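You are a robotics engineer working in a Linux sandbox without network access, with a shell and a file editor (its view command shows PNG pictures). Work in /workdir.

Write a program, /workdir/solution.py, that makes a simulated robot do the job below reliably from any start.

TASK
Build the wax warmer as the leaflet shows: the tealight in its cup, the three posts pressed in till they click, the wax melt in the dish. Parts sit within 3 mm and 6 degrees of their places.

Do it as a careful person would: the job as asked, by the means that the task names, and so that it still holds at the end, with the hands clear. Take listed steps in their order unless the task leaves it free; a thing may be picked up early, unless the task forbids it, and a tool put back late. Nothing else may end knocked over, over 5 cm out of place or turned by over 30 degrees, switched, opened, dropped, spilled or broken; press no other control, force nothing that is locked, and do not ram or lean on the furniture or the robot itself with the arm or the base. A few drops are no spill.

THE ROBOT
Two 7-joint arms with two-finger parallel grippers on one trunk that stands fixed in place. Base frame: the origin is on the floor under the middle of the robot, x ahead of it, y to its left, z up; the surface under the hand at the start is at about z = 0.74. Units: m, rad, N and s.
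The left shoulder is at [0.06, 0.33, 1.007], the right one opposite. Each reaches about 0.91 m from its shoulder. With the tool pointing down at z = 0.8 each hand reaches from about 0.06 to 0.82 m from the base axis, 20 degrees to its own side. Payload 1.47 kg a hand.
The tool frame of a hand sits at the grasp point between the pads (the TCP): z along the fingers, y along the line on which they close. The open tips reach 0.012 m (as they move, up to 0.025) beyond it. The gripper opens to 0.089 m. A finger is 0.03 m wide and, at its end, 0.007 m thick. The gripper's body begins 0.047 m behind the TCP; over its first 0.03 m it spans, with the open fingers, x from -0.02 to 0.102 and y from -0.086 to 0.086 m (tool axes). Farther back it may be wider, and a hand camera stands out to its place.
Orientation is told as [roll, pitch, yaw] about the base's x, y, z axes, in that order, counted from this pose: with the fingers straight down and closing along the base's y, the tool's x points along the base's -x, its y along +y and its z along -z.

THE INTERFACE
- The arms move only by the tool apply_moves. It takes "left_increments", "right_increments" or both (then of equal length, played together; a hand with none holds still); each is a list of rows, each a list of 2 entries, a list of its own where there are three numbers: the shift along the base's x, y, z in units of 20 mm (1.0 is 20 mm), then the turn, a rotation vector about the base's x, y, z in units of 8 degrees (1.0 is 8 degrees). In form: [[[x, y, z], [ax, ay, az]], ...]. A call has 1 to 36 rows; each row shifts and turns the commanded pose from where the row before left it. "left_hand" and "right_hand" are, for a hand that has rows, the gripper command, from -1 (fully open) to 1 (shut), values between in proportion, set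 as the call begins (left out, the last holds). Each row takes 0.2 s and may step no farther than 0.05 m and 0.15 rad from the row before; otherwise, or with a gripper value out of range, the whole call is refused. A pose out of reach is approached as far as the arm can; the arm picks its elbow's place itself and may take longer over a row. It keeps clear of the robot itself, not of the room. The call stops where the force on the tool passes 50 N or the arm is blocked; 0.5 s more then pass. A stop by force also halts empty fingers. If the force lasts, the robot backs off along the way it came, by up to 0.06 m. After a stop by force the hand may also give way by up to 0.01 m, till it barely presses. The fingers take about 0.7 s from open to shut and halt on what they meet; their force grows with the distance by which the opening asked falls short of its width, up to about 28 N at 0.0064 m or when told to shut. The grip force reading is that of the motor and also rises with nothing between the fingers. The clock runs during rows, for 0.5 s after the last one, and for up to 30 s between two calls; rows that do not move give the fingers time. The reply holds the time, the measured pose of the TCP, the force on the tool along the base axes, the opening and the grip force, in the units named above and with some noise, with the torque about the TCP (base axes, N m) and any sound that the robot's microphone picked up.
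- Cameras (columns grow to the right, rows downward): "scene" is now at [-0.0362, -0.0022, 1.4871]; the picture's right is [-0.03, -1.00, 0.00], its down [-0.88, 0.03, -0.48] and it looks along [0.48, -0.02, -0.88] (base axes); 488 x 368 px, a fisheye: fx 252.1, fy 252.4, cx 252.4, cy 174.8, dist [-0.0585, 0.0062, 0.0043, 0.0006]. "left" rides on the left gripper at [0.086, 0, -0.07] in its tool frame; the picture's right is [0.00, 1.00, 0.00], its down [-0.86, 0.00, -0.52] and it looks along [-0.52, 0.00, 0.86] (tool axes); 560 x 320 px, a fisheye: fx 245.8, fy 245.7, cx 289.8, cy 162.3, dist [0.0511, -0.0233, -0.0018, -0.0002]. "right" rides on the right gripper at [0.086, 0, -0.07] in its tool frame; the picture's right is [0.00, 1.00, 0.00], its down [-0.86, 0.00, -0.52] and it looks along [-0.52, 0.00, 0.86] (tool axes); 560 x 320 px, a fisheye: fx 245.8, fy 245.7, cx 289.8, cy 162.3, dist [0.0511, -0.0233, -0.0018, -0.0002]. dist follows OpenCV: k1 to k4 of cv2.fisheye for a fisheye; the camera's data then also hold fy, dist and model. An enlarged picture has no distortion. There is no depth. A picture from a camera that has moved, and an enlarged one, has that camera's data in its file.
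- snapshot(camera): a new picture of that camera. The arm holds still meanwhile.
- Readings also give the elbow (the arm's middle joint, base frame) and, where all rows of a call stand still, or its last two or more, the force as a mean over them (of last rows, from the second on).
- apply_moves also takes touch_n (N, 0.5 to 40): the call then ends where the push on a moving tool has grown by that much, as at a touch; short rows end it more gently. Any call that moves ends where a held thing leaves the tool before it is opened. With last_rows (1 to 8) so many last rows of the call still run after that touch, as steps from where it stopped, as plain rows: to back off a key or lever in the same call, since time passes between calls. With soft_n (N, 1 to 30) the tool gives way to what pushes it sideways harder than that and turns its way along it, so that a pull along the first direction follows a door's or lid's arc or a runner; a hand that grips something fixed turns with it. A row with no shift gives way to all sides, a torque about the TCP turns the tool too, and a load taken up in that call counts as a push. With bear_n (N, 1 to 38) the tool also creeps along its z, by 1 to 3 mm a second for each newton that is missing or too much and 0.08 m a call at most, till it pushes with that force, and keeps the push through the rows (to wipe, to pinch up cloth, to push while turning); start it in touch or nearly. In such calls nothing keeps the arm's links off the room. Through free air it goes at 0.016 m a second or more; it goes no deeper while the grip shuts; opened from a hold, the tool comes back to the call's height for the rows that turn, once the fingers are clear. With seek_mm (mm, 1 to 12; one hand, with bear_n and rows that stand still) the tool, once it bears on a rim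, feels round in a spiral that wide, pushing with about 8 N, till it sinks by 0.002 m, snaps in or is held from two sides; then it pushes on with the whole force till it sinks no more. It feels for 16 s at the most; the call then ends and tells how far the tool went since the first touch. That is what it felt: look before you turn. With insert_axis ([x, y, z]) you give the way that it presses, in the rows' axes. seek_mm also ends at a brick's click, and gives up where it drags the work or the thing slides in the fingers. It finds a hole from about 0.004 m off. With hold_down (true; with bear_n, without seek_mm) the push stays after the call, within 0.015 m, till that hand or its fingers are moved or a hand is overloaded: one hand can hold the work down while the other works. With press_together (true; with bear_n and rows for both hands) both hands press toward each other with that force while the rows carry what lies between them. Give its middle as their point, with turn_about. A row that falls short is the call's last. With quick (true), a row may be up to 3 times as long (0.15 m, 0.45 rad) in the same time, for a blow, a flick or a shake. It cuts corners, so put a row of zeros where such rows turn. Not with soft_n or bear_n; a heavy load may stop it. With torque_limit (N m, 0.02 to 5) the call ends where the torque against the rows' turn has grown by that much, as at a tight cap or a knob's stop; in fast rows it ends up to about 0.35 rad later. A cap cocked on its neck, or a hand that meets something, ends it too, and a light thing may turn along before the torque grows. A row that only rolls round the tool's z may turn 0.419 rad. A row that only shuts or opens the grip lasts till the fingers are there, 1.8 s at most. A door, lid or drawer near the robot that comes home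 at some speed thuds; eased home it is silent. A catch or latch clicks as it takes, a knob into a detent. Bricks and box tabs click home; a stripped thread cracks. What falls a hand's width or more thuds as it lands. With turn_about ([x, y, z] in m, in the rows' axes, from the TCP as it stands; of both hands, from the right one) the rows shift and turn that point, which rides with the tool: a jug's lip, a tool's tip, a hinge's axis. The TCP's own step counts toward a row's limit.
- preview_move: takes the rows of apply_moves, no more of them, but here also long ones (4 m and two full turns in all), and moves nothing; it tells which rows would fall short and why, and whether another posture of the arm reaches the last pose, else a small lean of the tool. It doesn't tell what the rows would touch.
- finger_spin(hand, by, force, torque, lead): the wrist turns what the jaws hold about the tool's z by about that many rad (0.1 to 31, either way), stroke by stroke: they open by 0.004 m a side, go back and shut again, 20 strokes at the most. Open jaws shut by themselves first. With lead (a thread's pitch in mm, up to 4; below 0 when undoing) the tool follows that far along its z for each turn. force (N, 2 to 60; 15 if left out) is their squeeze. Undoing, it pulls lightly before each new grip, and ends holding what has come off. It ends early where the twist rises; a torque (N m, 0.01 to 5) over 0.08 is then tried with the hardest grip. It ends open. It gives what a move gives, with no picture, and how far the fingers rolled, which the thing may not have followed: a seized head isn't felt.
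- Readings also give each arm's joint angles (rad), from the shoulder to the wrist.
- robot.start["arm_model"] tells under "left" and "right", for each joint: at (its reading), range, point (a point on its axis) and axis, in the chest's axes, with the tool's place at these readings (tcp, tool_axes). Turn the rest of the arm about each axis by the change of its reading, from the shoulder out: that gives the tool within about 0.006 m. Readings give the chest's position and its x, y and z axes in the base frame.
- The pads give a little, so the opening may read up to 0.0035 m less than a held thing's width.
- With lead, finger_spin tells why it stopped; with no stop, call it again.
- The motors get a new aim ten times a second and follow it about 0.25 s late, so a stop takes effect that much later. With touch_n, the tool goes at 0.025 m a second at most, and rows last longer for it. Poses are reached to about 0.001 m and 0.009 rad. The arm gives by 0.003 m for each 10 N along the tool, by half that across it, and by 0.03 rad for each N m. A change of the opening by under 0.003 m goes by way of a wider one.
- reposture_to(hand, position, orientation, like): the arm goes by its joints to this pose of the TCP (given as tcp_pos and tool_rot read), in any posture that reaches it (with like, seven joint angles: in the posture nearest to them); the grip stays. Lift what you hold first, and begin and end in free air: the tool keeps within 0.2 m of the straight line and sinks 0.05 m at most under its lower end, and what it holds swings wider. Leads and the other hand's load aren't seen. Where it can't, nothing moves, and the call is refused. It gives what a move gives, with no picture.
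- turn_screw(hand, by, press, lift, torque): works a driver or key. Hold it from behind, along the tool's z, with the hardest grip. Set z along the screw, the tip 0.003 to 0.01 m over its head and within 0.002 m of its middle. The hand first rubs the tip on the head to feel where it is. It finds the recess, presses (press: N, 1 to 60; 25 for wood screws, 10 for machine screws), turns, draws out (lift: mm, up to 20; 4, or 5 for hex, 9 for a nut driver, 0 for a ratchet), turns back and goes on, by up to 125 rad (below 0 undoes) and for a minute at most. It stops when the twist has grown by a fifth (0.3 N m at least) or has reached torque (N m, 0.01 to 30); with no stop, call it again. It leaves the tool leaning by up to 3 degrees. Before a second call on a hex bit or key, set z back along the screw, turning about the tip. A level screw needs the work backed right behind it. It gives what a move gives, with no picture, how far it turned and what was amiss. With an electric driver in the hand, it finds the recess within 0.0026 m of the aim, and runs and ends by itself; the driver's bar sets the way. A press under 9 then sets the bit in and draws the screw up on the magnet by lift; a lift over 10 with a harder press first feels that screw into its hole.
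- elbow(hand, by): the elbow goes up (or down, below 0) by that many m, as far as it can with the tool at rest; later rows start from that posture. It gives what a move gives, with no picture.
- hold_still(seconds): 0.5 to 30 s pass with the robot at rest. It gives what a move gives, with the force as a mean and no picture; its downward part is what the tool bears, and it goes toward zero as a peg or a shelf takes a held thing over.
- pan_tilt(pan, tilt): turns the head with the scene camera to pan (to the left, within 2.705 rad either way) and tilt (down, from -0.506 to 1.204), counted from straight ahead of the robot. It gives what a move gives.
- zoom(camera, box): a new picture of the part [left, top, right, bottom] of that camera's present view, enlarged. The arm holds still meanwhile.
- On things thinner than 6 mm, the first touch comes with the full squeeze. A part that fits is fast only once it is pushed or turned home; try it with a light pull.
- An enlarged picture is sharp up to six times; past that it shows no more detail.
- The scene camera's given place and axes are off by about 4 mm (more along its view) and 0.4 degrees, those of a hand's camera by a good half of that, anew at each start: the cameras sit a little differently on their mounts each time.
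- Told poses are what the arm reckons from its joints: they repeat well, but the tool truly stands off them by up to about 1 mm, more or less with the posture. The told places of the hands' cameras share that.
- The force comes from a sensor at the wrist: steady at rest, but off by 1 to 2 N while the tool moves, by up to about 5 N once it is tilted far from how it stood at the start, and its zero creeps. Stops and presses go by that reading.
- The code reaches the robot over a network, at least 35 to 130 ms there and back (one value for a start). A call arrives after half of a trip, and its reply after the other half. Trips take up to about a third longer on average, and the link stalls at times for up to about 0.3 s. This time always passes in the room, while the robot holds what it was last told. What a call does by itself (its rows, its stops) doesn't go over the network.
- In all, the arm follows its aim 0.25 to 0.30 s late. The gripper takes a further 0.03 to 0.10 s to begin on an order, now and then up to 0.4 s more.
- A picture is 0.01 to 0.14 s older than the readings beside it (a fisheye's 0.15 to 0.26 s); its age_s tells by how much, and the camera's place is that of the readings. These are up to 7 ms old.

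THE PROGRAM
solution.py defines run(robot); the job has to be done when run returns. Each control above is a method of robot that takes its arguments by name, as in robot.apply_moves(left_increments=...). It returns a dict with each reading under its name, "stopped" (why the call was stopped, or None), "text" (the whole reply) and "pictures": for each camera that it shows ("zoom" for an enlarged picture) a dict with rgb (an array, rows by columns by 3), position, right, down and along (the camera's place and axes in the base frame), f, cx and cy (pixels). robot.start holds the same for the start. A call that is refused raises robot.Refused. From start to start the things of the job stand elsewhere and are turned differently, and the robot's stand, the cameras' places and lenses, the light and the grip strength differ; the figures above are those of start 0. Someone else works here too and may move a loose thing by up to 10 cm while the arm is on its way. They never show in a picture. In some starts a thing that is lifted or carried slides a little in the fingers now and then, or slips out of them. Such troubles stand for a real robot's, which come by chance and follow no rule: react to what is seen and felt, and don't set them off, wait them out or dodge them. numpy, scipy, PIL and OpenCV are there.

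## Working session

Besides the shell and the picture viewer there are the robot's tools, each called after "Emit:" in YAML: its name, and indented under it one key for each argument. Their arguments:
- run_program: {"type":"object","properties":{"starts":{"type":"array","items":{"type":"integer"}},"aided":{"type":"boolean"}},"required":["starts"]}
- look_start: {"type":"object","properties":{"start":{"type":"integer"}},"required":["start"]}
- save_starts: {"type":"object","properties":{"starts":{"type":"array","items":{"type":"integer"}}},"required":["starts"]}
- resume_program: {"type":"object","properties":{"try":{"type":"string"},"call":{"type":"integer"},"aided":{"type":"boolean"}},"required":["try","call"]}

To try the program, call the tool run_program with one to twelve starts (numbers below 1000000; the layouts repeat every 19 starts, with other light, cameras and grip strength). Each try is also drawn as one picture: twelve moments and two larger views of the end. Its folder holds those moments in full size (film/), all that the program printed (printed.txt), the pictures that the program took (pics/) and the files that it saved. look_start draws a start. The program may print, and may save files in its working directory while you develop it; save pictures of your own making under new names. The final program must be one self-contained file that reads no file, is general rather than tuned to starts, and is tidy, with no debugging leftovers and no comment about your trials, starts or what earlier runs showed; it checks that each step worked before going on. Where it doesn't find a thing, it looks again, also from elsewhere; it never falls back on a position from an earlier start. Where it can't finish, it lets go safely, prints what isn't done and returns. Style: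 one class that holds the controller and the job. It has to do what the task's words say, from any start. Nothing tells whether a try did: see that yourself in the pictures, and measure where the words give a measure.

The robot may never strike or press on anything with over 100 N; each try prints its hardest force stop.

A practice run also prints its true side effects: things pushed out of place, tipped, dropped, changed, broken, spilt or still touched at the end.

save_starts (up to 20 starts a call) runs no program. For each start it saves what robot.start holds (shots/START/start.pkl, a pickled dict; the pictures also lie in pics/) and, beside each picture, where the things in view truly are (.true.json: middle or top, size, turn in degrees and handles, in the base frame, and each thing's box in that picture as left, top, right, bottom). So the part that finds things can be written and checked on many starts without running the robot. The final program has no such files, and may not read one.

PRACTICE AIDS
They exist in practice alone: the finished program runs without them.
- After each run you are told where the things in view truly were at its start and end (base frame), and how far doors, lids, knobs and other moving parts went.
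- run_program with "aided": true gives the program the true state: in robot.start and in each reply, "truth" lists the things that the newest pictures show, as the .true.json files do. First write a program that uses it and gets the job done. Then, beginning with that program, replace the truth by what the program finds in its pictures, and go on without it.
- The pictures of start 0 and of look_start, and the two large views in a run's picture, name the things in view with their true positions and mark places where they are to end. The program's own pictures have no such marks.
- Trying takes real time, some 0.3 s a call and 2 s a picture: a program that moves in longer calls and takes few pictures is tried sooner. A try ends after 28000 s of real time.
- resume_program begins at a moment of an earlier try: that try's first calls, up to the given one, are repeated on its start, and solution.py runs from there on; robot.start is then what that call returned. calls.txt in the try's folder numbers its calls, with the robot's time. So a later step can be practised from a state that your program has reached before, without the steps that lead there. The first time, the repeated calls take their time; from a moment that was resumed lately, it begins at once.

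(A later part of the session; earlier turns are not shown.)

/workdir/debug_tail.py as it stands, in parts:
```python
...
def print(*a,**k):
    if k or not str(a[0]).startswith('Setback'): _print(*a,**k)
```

Emit:
run_program:
  starts: [300,301,302,303,304,305,306,307,308,309]

```text
start 300: the program ran to its end; ended at 520 s after 276 calls; force stops 0; side effects: none; picture: runs/045_start300/film.png
truly, at the start (base frame, m): warmer base middle [0.598, 0.042, 0.76], turned -103.0 degrees; amber candle cup middle [0.478, -0.204, 0.756], turned -9.0 degrees; white tealight middle [0.474, 0.005, 0.752], turned 172.0 degrees; three-armed ring middle [0.513, 0.339, 0.754], turned -89.0 degrees; melt dish middle [0.666, -0.237, 0.761], turned -103.0 degrees; flower wax melt middle [0.559, -0.185, 0.758], turned -122.0 degrees; brass post middle [0.637, 0.315, 0.794], turned 90.0 degrees; brass post middle [0.637, 0.255, 0.794], turned 90.0 degrees; brass post middle [0.637, 0.195, 0.794], turned 90.0 degrees; dish board middle [0.575, -0.185, 0.744], turned -90.0 degrees; post board middle [0.575, 0.255, 0.754], turned -90.0 degrees; folded teal t-shirt middle [0.629, -0.529, 0.769], turned -89.0 degrees; folded teal t-shirt middle [0.646, -0.524, 0.749], turned -91.0 degrees
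truly, at the end (base frame, m): warmer base middle [0.599, 0.041, 0.76], turned -103.0 degrees; amber candle cup middle [0.599, 0.041, 0.773], turned 11.0 degrees; white tealight middle [0.6, 0.041, 0.782], turned -174.0 degrees; three-armed ring middle [0.61, 0.039, 0.849], turned -103.0 degrees; melt dish middle [0.6, 0.041, 0.859], turned -86.0 degrees; flower wax melt middle [0.599, 0.041, 0.867], turned -103.0 degrees; brass post middle [0.569, 0.009, 0.812], turned 62.0 degrees; brass post middle [0.586, 0.084, 0.812], turned 77.0 degrees; brass post middle [0.642, 0.032, 0.812], turned 77.0 degrees; teal t-shirt middle [0.573, 0.584, 0.79], its own corners (two of the hem, then the upper outer ends) [[0.672, 0.541, 0.746], [0.64, 0.56, 0.745], [0.67, 0.624, 0.775], [0.67, 0.609, 0.748]], the middle of its top edge [0.514, 0.606, 0.822], 12% lying open; folded teal t-shirt middle [0.629, -0.529, 0.769], turned -89.0 degrees; washing basket middle [0.57, 0.59, 0.782], turned -90.0 degrees; folded teal t-shirt middle [0.646, -0.524, 0.749], turned -91.0 degrees; post board middle [0.575, 0.255, 0.754], turned -90.0 degrees; dish board middle [0.575, -0.185, 0.744], turned -90.0 degrees
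Setback: the cup has moved
The wax warmer is built and all three posts clicked.

start 301: the program ran to its end; ended at 488 s after 260 calls; force stops 0; side effects: none; picture: runs/045_start301/film.png
truly, at the start (base frame, m): warmer base middle [0.702, -0.132, 0.76], turned -69.0 degrees; amber candle cup middle [0.755, -0.286, 0.756], turned 69.0 degrees; white tealight middle [0.55, -0.069, 0.752], turned 131.0 degrees; three-armed ring middle [0.562, 0.132, 0.752], turned -162.0 degrees; melt dish middle [0.665, -0.4, 0.761], turned 115.0 degrees; flower wax melt middle [0.553, -0.168, 0.749], turned 141.0 degrees; brass post middle [0.737, 0.165, 0.794], turned 90.0 degrees; brass post middle [0.737, 0.105, 0.794], turned 90.0 degrees; brass post middle [0.737, 0.045, 0.794], turned 90.0 degrees; dish board middle [0.684, -0.357, 0.744], turned -93.0 degrees; teal t-shirt middle [0.673, 0.434, 0.79], its own corners (two of the hem, then the upper outer ends) [[0.772, 0.391, 0.746], [0.74, 0.41, 0.745], [0.77, 0.474, 0.775], [0.77, 0.459, 0.748]], the middle of its top edge [0.615, 0.456, 0.822], 12% lying open; washing basket middle [0.67, 0.44, 0.782], turned -90.0 degrees
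truly, at the end (base frame, m): warmer base middle [0.702, -0.133, 0.76], turned -69.0 degrees; amber candle cup middle [0.703, -0.132, 0.773], turned 90.0 degrees; white tealight middle [0.703, -0.132, 0.782], turned 122.0 degrees; three-armed ring middle [0.701, -0.143, 0.849], turned 170.0 degrees; melt dish middle [0.703, -0.132, 0.859], turned 127.0 degrees; flower wax melt middle [0.702, -0.132, 0.867], turned 141.0 degrees; brass post middle [0.668, -0.105, 0.812], turned 66.0 degrees; brass post middle [0.695, -0.176, 0.812], turned 81.0 degrees; brass post middle [0.743, -0.117, 0.812], turned 80.0 degrees; teal t-shirt middle [0.673, 0.434, 0.79], its own corners (two of the hem, then the upper outer ends) [[0.772, 0.391, 0.746], [0.74, 0.41, 0.745], [0.77, 0.474, 0.775], [0.77, 0.459, 0.748]], the middle of its top edge [0.615, 0.456, 0.822], 12% lying open; washing basket middle [0.67, 0.44, 0.782], turned -90.0 degrees; dish board middle [0.684, -0.357, 0.744], turned -93.0 degrees
Setback: the dish has moved
The wax warmer is built and all three posts clicked.

start 302: the program ran to its end; ended at 497 s after 257 calls; force stops 0; side effects: none; picture: runs/045_start302/film.png
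truly, at the start (base frame, m): warmer base middle [0.497, 0.019, 0.76], turned 9.0 degrees; amber candle cup middle [0.556, -0.23, 0.756], turned 118.0 degrees; white tealight middle [0.385, -0.124, 0.752], turned 158.0 degrees; three-armed ring middle [0.666, -0.024, 0.745], turned -4.0 degrees; melt dish middle [0.66, -0.327, 0.761], turned 138.0 degrees; flower wax melt middle [0.6, -0.11, 0.749], turned -130.0 degrees; brass post middle [0.637, 0.265, 0.794], turned 90.0 degrees; brass post middle [0.637, 0.205, 0.794], turned 90.0 degrees; brass post middle [0.637, 0.145, 0.794], turned 90.0 degrees; post board middle [0.575, 0.205, 0.754], turned -90.0 degrees; dish board middle [0.584, -0.247, 0.744], turned -96.0 degrees; teal t-shirt middle [0.573, 0.534, 0.79], its own corners (two of the hem, then the upper outer ends) [[0.672, 0.491, 0.746], [0.64, 0.51, 0.745], [0.67, 0.574, 0.775], [0.67, 0.559, 0.748]], the middle of its top edge [0.514, 0.556, 0.822], 12% lying open
truly, at the end (base frame, m): warmer base middle [0.497, 0.019, 0.76], turned 9.0 degrees; amber candle cup middle [0.497, 0.019, 0.773], turned 126.0 degrees; white tealight middle [0.498, 0.019, 0.782], turned 164.0 degrees; three-armed ring middle [0.495, 0.03, 0.849], turned 9.0 degrees; melt dish middle [0.497, 0.02, 0.859], turned 177.0 degrees; flower wax melt middle [0.497, 0.02, 0.867], turned -110.0 degrees; brass post middle [0.463, -0.009, 0.812], turned 54.0 degrees; brass post middle [0.49, 0.062, 0.812], turned 69.0 degrees; brass post middle [0.538, 0.003, 0.812], turned 69.0 degrees; teal t-shirt middle [0.573, 0.534, 0.79], its own corners (two of the hem, then the upper outer ends) [[0.672, 0.491, 0.746], [0.64, 0.51, 0.745], [0.67, 0.574, 0.775], [0.67, 0.559, 0.748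]], the middle of its top edge [0.514, 0.556, 0.822], 12% lying open; washing basket middle [0.57, 0.54, 0.782], turned -90.0 degrees; folded teal t-shirt middle [0.629, -0.579, 0.769], turned -89.0 degrees; dish board middle [0.584, -0.247, 0.744], turned -96.0 degrees; folded teal t-shirt middle [0.646, -0.574, 0.749], turned -91.0 degrees; post board middle [0.575, 0.205, 0.754], turned -90.0 degrees
The wax warmer is built and all three posts clicked.

start 303: the program ran to its end; ended at 526 s after 255 calls; force stops 0; side effects: none; picture: runs/045_start303/film.png
truly, at the start (base frame, m): warmer base middle [0.714, -0.028, 0.76], turned 100.0 degrees; amber candle cup middle [0.566, -0.202, 0.755], turned -105.0 degrees; white tealight middle [0.727, -0.333, 0.761], turned 53.0 degrees; three-armed ring middle [0.565, 0.016, 0.745], turned 121.0 degrees; melt dish middle [0.526, -0.337, 0.752], turned -75.0 degrees; flower wax melt middle [0.679, -0.188, 0.758], turned -170.0 degrees; brass post middle [0.737, 0.265, 0.794], turned 90.0 degrees; brass post middle [0.737, 0.205, 0.794], turned 90.0 degrees; brass post middle [0.737, 0.145, 0.794], turned 90.0 degrees; dish board middle [0.667, -0.258, 0.744], turned -96.0 degrees; folded teal t-shirt middle [0.729, -0.579, 0.769], turned -89.0 degrees; folded teal t-shirt middle [0.746, -0.574, 0.749], turned -91.0 degrees; teal t-shirt middle [0.673, 0.534, 0.79], its own corners (two of the hem, then the upper outer ends) [[0.773, 0.491, 0.746], [0.74, 0.509, 0.745], [0.77, 0.574, 0.775], [0.77, 0.559, 0.748]], the middle of its top edge [0.615, 0.556, 0.822], 12% lying open; washing basket middle [0.67, 0.54, 0.782], turned -90.0 degrees
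truly, at the end (base frame, m): warmer base middle [0.714, -0.028, 0.76], turned 100.0 degrees; amber candle cup middle [0.714, -0.028, 0.773], turned -37.0 degrees; white tealight middle [0.714, -0.028, 0.782], turned 81.0 degrees; three-armed ring middle [0.703, -0.029, 0.849], turned 100.0 degrees; melt dish middle [0.714, -0.027, 0.859], turned -20.0 degrees; flower wax melt middle [0.714, -0.028, 0.867], turned -140.0 degrees; brass post middle [0.671, -0.036, 0.812], turned 55.0 degrees; brass post middle [0.729, 0.013, 0.812], turned 85.0 degrees; brass post middle [0.742, -0.062, 0.812], turned 72.0 degrees; teal t-shirt middle [0.673, 0.534, 0.79], its own corners (two of the hem, then the upper outer ends) [[0.773, 0.491, 0.746], [0.74, 0.509, 0.745], [0.77, 0.574, 0.775], [0.77, 0.559, 0.748]], the middle of its top edge [0.615, 0.556, 0.822], 12% lying open; washing basket middle [0.67, 0.54, 0.782], turned -90.0 degrees; dish board middle [0.667, -0.258, 0.744], turned -96.0 degrees; folded teal t-shirt middle [0.729, -0.579, 0.769], turned -89.0 degrees; folded teal t-shirt middle [0.746, -0.574, 0.749], turned -91.0 degrees; post board middle [0.675, 0.205, 0.754], turned -90.0 degrees
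The wax warmer is built and all three posts clicked.

start 304: the program ran to its end; ended at 482 s after 253 calls; force stops 0; side effects: none; picture: runs/045_start304/film.png
truly, at the start (base frame, m): warmer base middle [0.655, -0.103, 0.76], turned -94.0 degrees; amber candle cup middle [0.505, -0.095, 0.747], turned -131.0 degrees; white tealight middle [0.765, -0.175, 0.752], turned -157.0 degrees; three-armed ring middle [0.471, 0.113, 0.745], turned -80.0 degrees; melt dish middle [0.728, -0.25, 0.761], turned 161.0 degrees; flower wax melt middle [0.533, -0.288, 0.749], turned -140.0 degrees; brass post middle [0.737, 0.165, 0.794], turned 90.0 degrees; brass post middle [0.737, 0.105, 0.794], turned 90.0 degrees; brass post middle [0.737, 0.045, 0.794], turned 90.0 degrees; dish board middle [0.675, -0.335, 0.744], turned -90.0 degrees
truly, at the end (base frame, m): warmer base middle [0.655, -0.103, 0.76], turned -94.0 degrees; amber candle cup middle [0.655, -0.103, 0.773], turned -135.0 degrees; white tealight middle [0.655, -0.103, 0.782], turned -143.0 degrees; three-armed ring middle [0.666, -0.103, 0.849], turned -94.0 degrees; melt dish middle [0.655, -0.102, 0.859], turned -173.0 degrees; flower wax melt middle [0.655, -0.102, 0.867], turned -123.0 degrees; brass post middle [0.63, -0.139, 0.812], turned 56.0 degrees; brass post middle [0.635, -0.063, 0.812], turned 71.0 degrees; brass post middle [0.698, -0.106, 0.812], turned 86.0 degrees; teal t-shirt middle [0.673, 0.434, 0.79], its own corners (two of the hem, then the upper outer ends) [[0.772, 0.391, 0.746], [0.74, 0.41, 0.745], [0.77, 0.474, 0.775], [0.77, 0.459, 0.748]], the middle of its top edge [0.615, 0.456, 0.822], 12% lying open; washing basket middle [0.67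, 0.44, 0.782], turned -90.0 degrees; dish board middle [0.675, -0.335, 0.744], turned -90.0 degrees
The wax warmer is built and all three posts clicked.

start 305: the program ran to its end; ended at 494 s after 254 calls; force stops 0; side effects: none; picture: runs/045_start305/film.png
truly, at the start (base frame, m): warmer base middle [0.563, -0.018, 0.76], turned 57.0 degrees; amber candle cup middle [0.597, -0.157, 0.756], turned -135.0 degrees; white tealight middle [0.72, -0.347, 0.757], turned 46.0 degrees; three-armed ring middle [0.574, 0.192, 0.754], turned -61.0 degrees; melt dish middle [0.422, -0.228, 0.752], turned -124.0 degrees; flower wax melt middle [0.577, -0.324, 0.758], turned -24.0 degrees; brass post middle [0.687, 0.265, 0.794], turned 90.0 degrees; brass post middle [0.687, 0.205, 0.794], turned 90.0 degrees; brass post middle [0.687, 0.145, 0.794], turned 90.0 degrees; teal t-shirt middle [0.623, 0.534, 0.79], its own corners (two of the hem, then the upper outer ends) [[0.722, 0.491, 0.746], [0.69, 0.51, 0.745], [0.72, 0.574, 0.775], [0.72, 0.559, 0.748]], the middle of its top edge [0.564, 0.556, 0.822], 12% lying open; washing basket middle [0.62, 0.54, 0.782], turned -90.0 degrees; dish board middle [0.625, -0.235, 0.744], turned -90.0 degrees
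truly, at the end (base frame, m): warmer base middle [0.563, -0.018, 0.76], turned 57.0 degrees; amber candle cup middle [0.563, -0.017, 0.773], turned -104.0 degrees; white tealight middle [0.563, -0.018, 0.782], turned 121.0 degrees; three-armed ring middle [0.573, -0.013, 0.849], turned -63.0 degrees; melt dish middle [0.564, -0.017, 0.859], turned -112.0 degrees; flower wax melt middle [0.564, -0.017, 0.867], turned -3.0 degrees; brass post middle [0.526, 0.006, 0.812], turned 57.0 degrees; brass post middle [0.561, -0.062, 0.812], turned 72.0 degrees; brass post middle [0.602, 0.002, 0.812], turned 72.0 degrees; teal t-shirt middle [0.623, 0.534, 0.79], its own corners (two of the hem, then the upper outer ends) [[0.722, 0.491, 0.746], [0.69, 0.51, 0.745], [0.72, 0.574, 0.775], [0.72, 0.559, 0.748]], the middle of its top edge [0.564, 0.556, 0.822], 12% lying open; washing basket middle [0.62, 0.54, 0.782], turned -90.0 degrees; folded teal t-shirt middle [0.679, -0.579, 0.769], turned -89.0 degrees; dish board middle [0.625, -0.235, 0.744], turned -90.0 degrees; folded teal t-shirt middle [0.696, -0.574, 0.749], turned -91.0 degrees; post board middle [0.625, 0.205, 0.754], turned -90.0 degrees
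The wax warmer is built and all three posts clicked.

start 306: the program ran to its end; ended at 504 s after 269 calls; force stops 0; side effects: none; picture: runs/045_start306/film.png
truly, at the start (base frame, m): warmer base middle [0.662, 0.005, 0.76], turned 89.0 degrees; amber candle cup middle [0.616, -0.121, 0.756], turned -177.0 degrees; white tealight middle [0.674, -0.265, 0.761], turned -147.0 degrees; three-armed ring middle [0.507, 0.049, 0.745], turned 93.0 degrees; melt dish middle [0.893, -0.202, 0.752], turned 34.0 degrees; flower wax melt middle [0.502, -0.273, 0.755], turned -65.0 degrees; brass post middle [0.687, 0.315, 0.794], turned 90.0 degrees; brass post middle [0.687, 0.255, 0.794], turned 90.0 degrees; brass post middle [0.687, 0.195, 0.794], turned 90.0 degrees; dish board middle [0.599, -0.207, 0.744], turned -75.0 degrees; post board middle [0.625, 0.255, 0.754], turned -90.0 degrees
truly, at the end (base frame, m): warmer base middle [0.662, 0.005, 0.76], turned 89.0 degrees; amber candle cup middle [0.662, 0.005, 0.773], turned -178.0 degrees; white tealight middle [0.663, 0.005, 0.782], turned -125.0 degrees; three-armed ring middle [0.651, 0.005, 0.849], turned 89.0 degrees; melt dish middle [0.662, 0.006, 0.859], turned 63.0 degrees; flower wax melt middle [0.661, 0.005, 0.867], turned -107.0 degrees; brass post middle [0.618, 0.006, 0.812], turned 59.0 degrees; brass post middle [0.683, -0.033, 0.812], turned 74.0 degrees; brass post middle [0.685, 0.043, 0.812], turned 74.0 degrees; teal t-shirt middle [0.623, 0.584, 0.79], its own corners (two of the hem, then the upper outer ends) [[0.723, 0.541, 0.746], [0.69, 0.559, 0.745], [0.72, 0.624, 0.775], [0.72, 0.609, 0.748]], the middle of its top edge [0.565, 0.606,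 0.822], 12% lying open; folded teal t-shirt middle [0.679, -0.529, 0.769], turned -89.0 degrees; washing basket middle [0.62, 0.59, 0.782], turned -90.0 degrees; folded teal t-shirt middle [0.696, -0.524, 0.749], turned -91.0 degrees; post board middle [0.625, 0.255, 0.754], turned -90.0 degrees; dish board middle [0.599, -0.207, 0.744], turned -75.0 degrees
Setback: the tealight has moved
The wax warmer is built and all three posts clicked.

start 307: the program ran to its end; ended at 514 s after 257 calls; force stops 0; side effects: none; picture: runs/045_start307/film.png
truly, at the start (base frame, m): warmer base middle [0.621, 0.005, 0.76], turned -98.0 degrees; amber candle cup middle [0.464, -0.068, 0.747], turned -118.0 degrees; white tealight middle [0.603, -0.116, 0.752], turned -108.0 degrees; three-armed ring middle [0.517, 0.185, 0.752], turned 32.0 degrees; melt dish middle [0.704, -0.319, 0.761], turned -57.0 degrees; flower wax melt middle [0.684, -0.233, 0.758], turned -168.0 degrees; brass post middle [0.687, 0.265, 0.794], turned 90.0 degrees; brass post middle [0.687, 0.205, 0.794], turned 90.0 degrees; brass post middle [0.687, 0.145, 0.794], turned 90.0 degrees; dish board middle [0.64, -0.246, 0.744], turned -92.0 degrees; teal t-shirt middle [0.623, 0.534, 0.79], its own corners (two of the hem, then the upper outer ends) [[0.722, 0.491, 0.746], [0.69, 0.51, 0.745], [0.72, 0.574, 0.775], [0.72, 0.559, 0.748]], the middle of its top edge [0.564, 0.556, 0.822], 12% lying open; washing basket middle [0.62, 0.54, 0.782], turned -90.0 degrees
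truly, at the end (base frame, m): warmer base middle [0.621, 0.005, 0.76], turned -99.0 degrees; amber candle cup middle [0.622, 0.005, 0.773], turned -111.0 degrees; white tealight middle [0.622, 0.006, 0.782], turned -133.0 degrees; three-armed ring middle [0.615, -0.003, 0.849], turned 141.0 degrees; melt dish middle [0.622, 0.006, 0.859], turned -20.0 degrees; flower wax melt middle [0.621, 0.006, 0.867], turned -143.0 degrees; brass post middle [0.594, -0.029, 0.812], turned 51.0 degrees; brass post middle [0.605, 0.046, 0.812], turned 81.0 degrees; brass post middle [0.665, -0.001, 0.812], turned 66.0 degrees; teal t-shirt middle [0.623, 0.534, 0.79], its own corners (two of the hem, then the upper outer ends) [[0.722, 0.491, 0.746], [0.69, 0.51, 0.745], [0.72, 0.574, 0.775], [0.72, 0.559, 0.748]], the middle of its top edge [0.564, 0.556, 0.822], 12% lying open; washing basket middle [0.62, 0.54, 0.782], turned -90.0 degrees; folded teal t-shirt middle [0.679, -0.579, 0.769], turned -89.0 degrees; dish board middle [0.64, -0.246, 0.744], turned -92.0 degrees; folded teal t-shirt middle [0.696, -0.574, 0.749], turned -91.0 degrees; post board middle [0.625, 0.205, 0.754], turned -90.0 degrees
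The wax warmer is built and all three posts clicked.

start 308: the program ran to its end; ended at 533 s after 264 calls; force stops 0; side effects: none; picture: runs/045_start308/film.png
truly, at the start (base frame, m): warmer base middle [0.742, -0.137, 0.76], turned 1.0 degrees; amber candle cup middle [0.559, -0.314, 0.753], turned -81.0 degrees; white tealight middle [0.527, -0.15, 0.752], turned 159.0 degrees; three-armed ring middle [0.591, 0.017, 0.754], turned -17.0 degrees; melt dish middle [0.568, -0.45, 0.753], turned -105.0 degrees; flower wax melt middle [0.683, -0.457, 0.749], turned 67.0 degrees; brass post middle [0.737, 0.165, 0.794], turned 90.0 degrees; brass post middle [0.737, 0.105, 0.794], turned 90.0 degrees; brass post middle [0.737, 0.045, 0.794], turned 90.0 degrees; post board middle [0.675, 0.105, 0.754], turned -90.0 degrees; teal t-shirt middle [0.673, 0.434, 0.79], its own corners (two of the hem, then the upper outer ends) [[0.772, 0.391, 0.746], [0.74, 0.41, 0.745], [0.77, 0.474, 0.775], [0.77, 0.459, 0.748]], the middle of its top edge [0.615, 0.456, 0.822], 12% lying open; dish board middle [0.675, -0.335, 0.744], turned -90.0 degrees; washing basket middle [0.67, 0.44, 0.782], turned -90.0 degrees
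truly, at the end (base frame, m): warmer base middle [0.742, -0.137, 0.76], turned 1.0 degrees; amber candle cup middle [0.742, -0.136, 0.773], turned -49.0 degrees; white tealight middle [0.742, -0.135, 0.782], turned 141.0 degrees; three-armed ring middle [0.752, -0.142, 0.849], turned -120.0 degrees; melt dish middle [0.743, -0.136, 0.859], turned -60.0 degrees; flower wax melt middle [0.743, -0.137, 0.867], turned 165.0 degrees; brass post middle [0.704, -0.159, 0.812], turned 76.0 degrees; brass post middle [0.742, -0.093, 0.812], turned 91.0 degrees; brass post middle [0.78, -0.158, 0.812], turned 76.0 degrees; teal t-shirt middle [0.673, 0.434, 0.79], its own corners (two of the hem, then the upper outer ends) [[0.772, 0.391, 0.746], [0.74, 0.41, 0.745], [0.77, 0.474, 0.775], [0.77, 0.459, 0.748]], the middle of its top edge [0.615, 0.456, 0.822], 12% lying open; washing basket middle [0.67, 0.44, 0.782], turned -90.0 degrees; dish board middle [0.675, -0.335, 0.744], turned -90.0 degrees
Setback: the cup has moved
The wax warmer is built and all three posts clicked.

start 309: the program ran to its end; ended at 478 s after 254 calls; force stops 0; side effects: none; picture: runs/045_start309/film.png
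truly, at the start (base frame, m): warmer base middle [0.456, 0.028, 0.76], turned -24.0 degrees; amber candle cup middle [0.458, -0.278, 0.753], turned -63.0 degrees; white tealight middle [0.556, -0.214, 0.761], turned -161.0 degrees; three-armed ring middle [0.489, 0.255, 0.754], turned -17.0 degrees; melt dish middle [0.642, -0.21, 0.761], turned -100.0 degrees; flower wax melt middle [0.627, 0.037, 0.749], turned 15.0 degrees; brass post middle [0.637, 0.315, 0.794], turned 90.0 degrees; brass post middle [0.637, 0.255, 0.794], turned 90.0 degrees; brass post middle [0.637, 0.195, 0.794], turned 90.0 degrees; dish board middle [0.57, -0.197, 0.744], turned -88.0 degrees; post board middle [0.575, 0.255, 0.754], turned -90.0 degrees
truly, at the end (base frame, m): warmer base middle [0.456, 0.028, 0.76], turned -24.0 degrees; amber candle cup middle [0.456, 0.028, 0.773], turned -25.0 degrees; white tealight middle [0.457, 0.028, 0.782], turned -139.0 degrees; three-armed ring middle [0.461, 0.038, 0.849], turned -23.0 degrees; melt dish middle [0.456, 0.028, 0.859], turned -34.0 degrees; flower wax melt middle [0.457, 0.028, 0.867], turned 7.0 degrees; brass post middle [0.412, 0.023, 0.812], turned 51.0 degrees; brass post middle [0.473, 0.068, 0.812], turned 51.0 degrees; brass post middle [0.482, -0.007, 0.812], turned 67.0 degrees; teal t-shirt middle [0.573, 0.584, 0.79], its own corners (two of the hem, then the upper outer ends) [[0.672, 0.541, 0.746], [0.64, 0.56, 0.745], [0.67, 0.624, 0.775], [0.67, 0.609, 0.748]], the middle of its top edge [0.514, 0.606, 0.822], 12% lying open; folded teal t-shirt middle [0.629, -0.529, 0.769], turned -89.0 degrees; washing basket middle [0.57, 0.59, 0.782], turned -90.0 degrees; folded teal t-shirt middle [0.646, -0.524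, 0.749], turned -91.0 degrees; post board middle [0.575, 0.255, 0.754], turned -90.0 degrees; dish board middle [0.57, -0.197, 0.744], turned -88.0 degrees
The wax warmer is built and all three posts clicked.
```

```bash
cd /workdir && cmp solution.py old/final_v2.py && echo same && wc -l solution.py && ls runs | tail -12 && for n in 0 1 2 3 4 5 6 7 8 9; do ls runs/045_start30$n/pics/*_zoom.png | sort -t/ -k4 -n | tail -2; done; cat mont.py
```

```text
same
1634 solution.py
044_start296
044_start297
045_start300
045_start301
045_start302
045_start303
045_start304
045_start305
045_start306
045_start307
045_start308
045_start309
runs/045_start300/pics/309_zoom.png
runs/045_start300/pics/310_zoom.png
runs/045_start301/pics/290_zoom.png
runs/045_start301/pics/291_zoom.png
runs/045_start302/pics/292_zoom.png
runs/045_start302/pics/293_zoom.png
runs/045_start303/pics/286_zoom.png
runs/045_start303/pics/287_zoom.png
runs/045_start304/pics/284_zoom.png
runs/045_start304/pics/285_zoom.png
runs/045_start305/pics/288_zoom.png
runs/045_start305/pics/289_zoom.png
runs/045_start306/pics/303_zoom.png
runs/045_start306/pics/304_zoom.png
runs/045_start307/pics/290_zoom.png
runs/045_start307/pics/291_zoom.png
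runs/045_start308/pics/298_zoom.png
runs/045_start308/pics/299_zoom.png
runs/045_start309/pics/287_zoom.png
runs/045_start309/pics/288_zoom.png
import sys
from PIL import Image, ImageDraw
def mont(files,out,cols=3,scale=1.0):
    ims=[Image.open(f).convert('RGB') for f in files]
    ims=[i.resize((int(i.width*scale),int(i.height*scale)),Image.LANCZOS) for i in ims]
    w=max(i.width for i in ims);h=max(i.height for i in ims)
    W=Image.new('RGB',(w*cols,h*((len(ims)+cols-1)//cols)))
    for k,i in enumerate(ims):
        ImageDraw.Draw(i).text((2,2),files[k].replace('runs/','').replace('pics/',''),fill=(255,0,255))
        W.paste(i,((k%cols)*w,(k//cols)*h))
    W.save(out)
if __name__=='__main__':
    mont(sys.argv[4:],sys.argv[1],int(sys.argv[2]),float(sys.argv[3]))
```

```bash
cd /workdir && F=$(for n in 0 1 2 3 4 5 6 7 8 9; do ls runs/045_start30$n/pics/*_zoom.png | sort -t/ -k4 -n | tail -1; done) && python -c "
from PIL import Image;print(Image.open('runs/045_start300/pics/310_zoom.png').size)" && python mont.py pics/m.png 4 0.7 $F; ls runs/045_start300 runs/045_start300/film
```

```text
(560, 560)
runs/045_start300:
calls.txt
film
film.png
pics
printed.txt
solution.py

runs/045_start300/film:
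00_0s.png
01_21s.png
02_50s.png
03_85s.png
04_108s.png
05_137s.png
06_169s.png
07_220s.png
08_273s.png
09_365s.png
10_448s.png
11_520s.png
```

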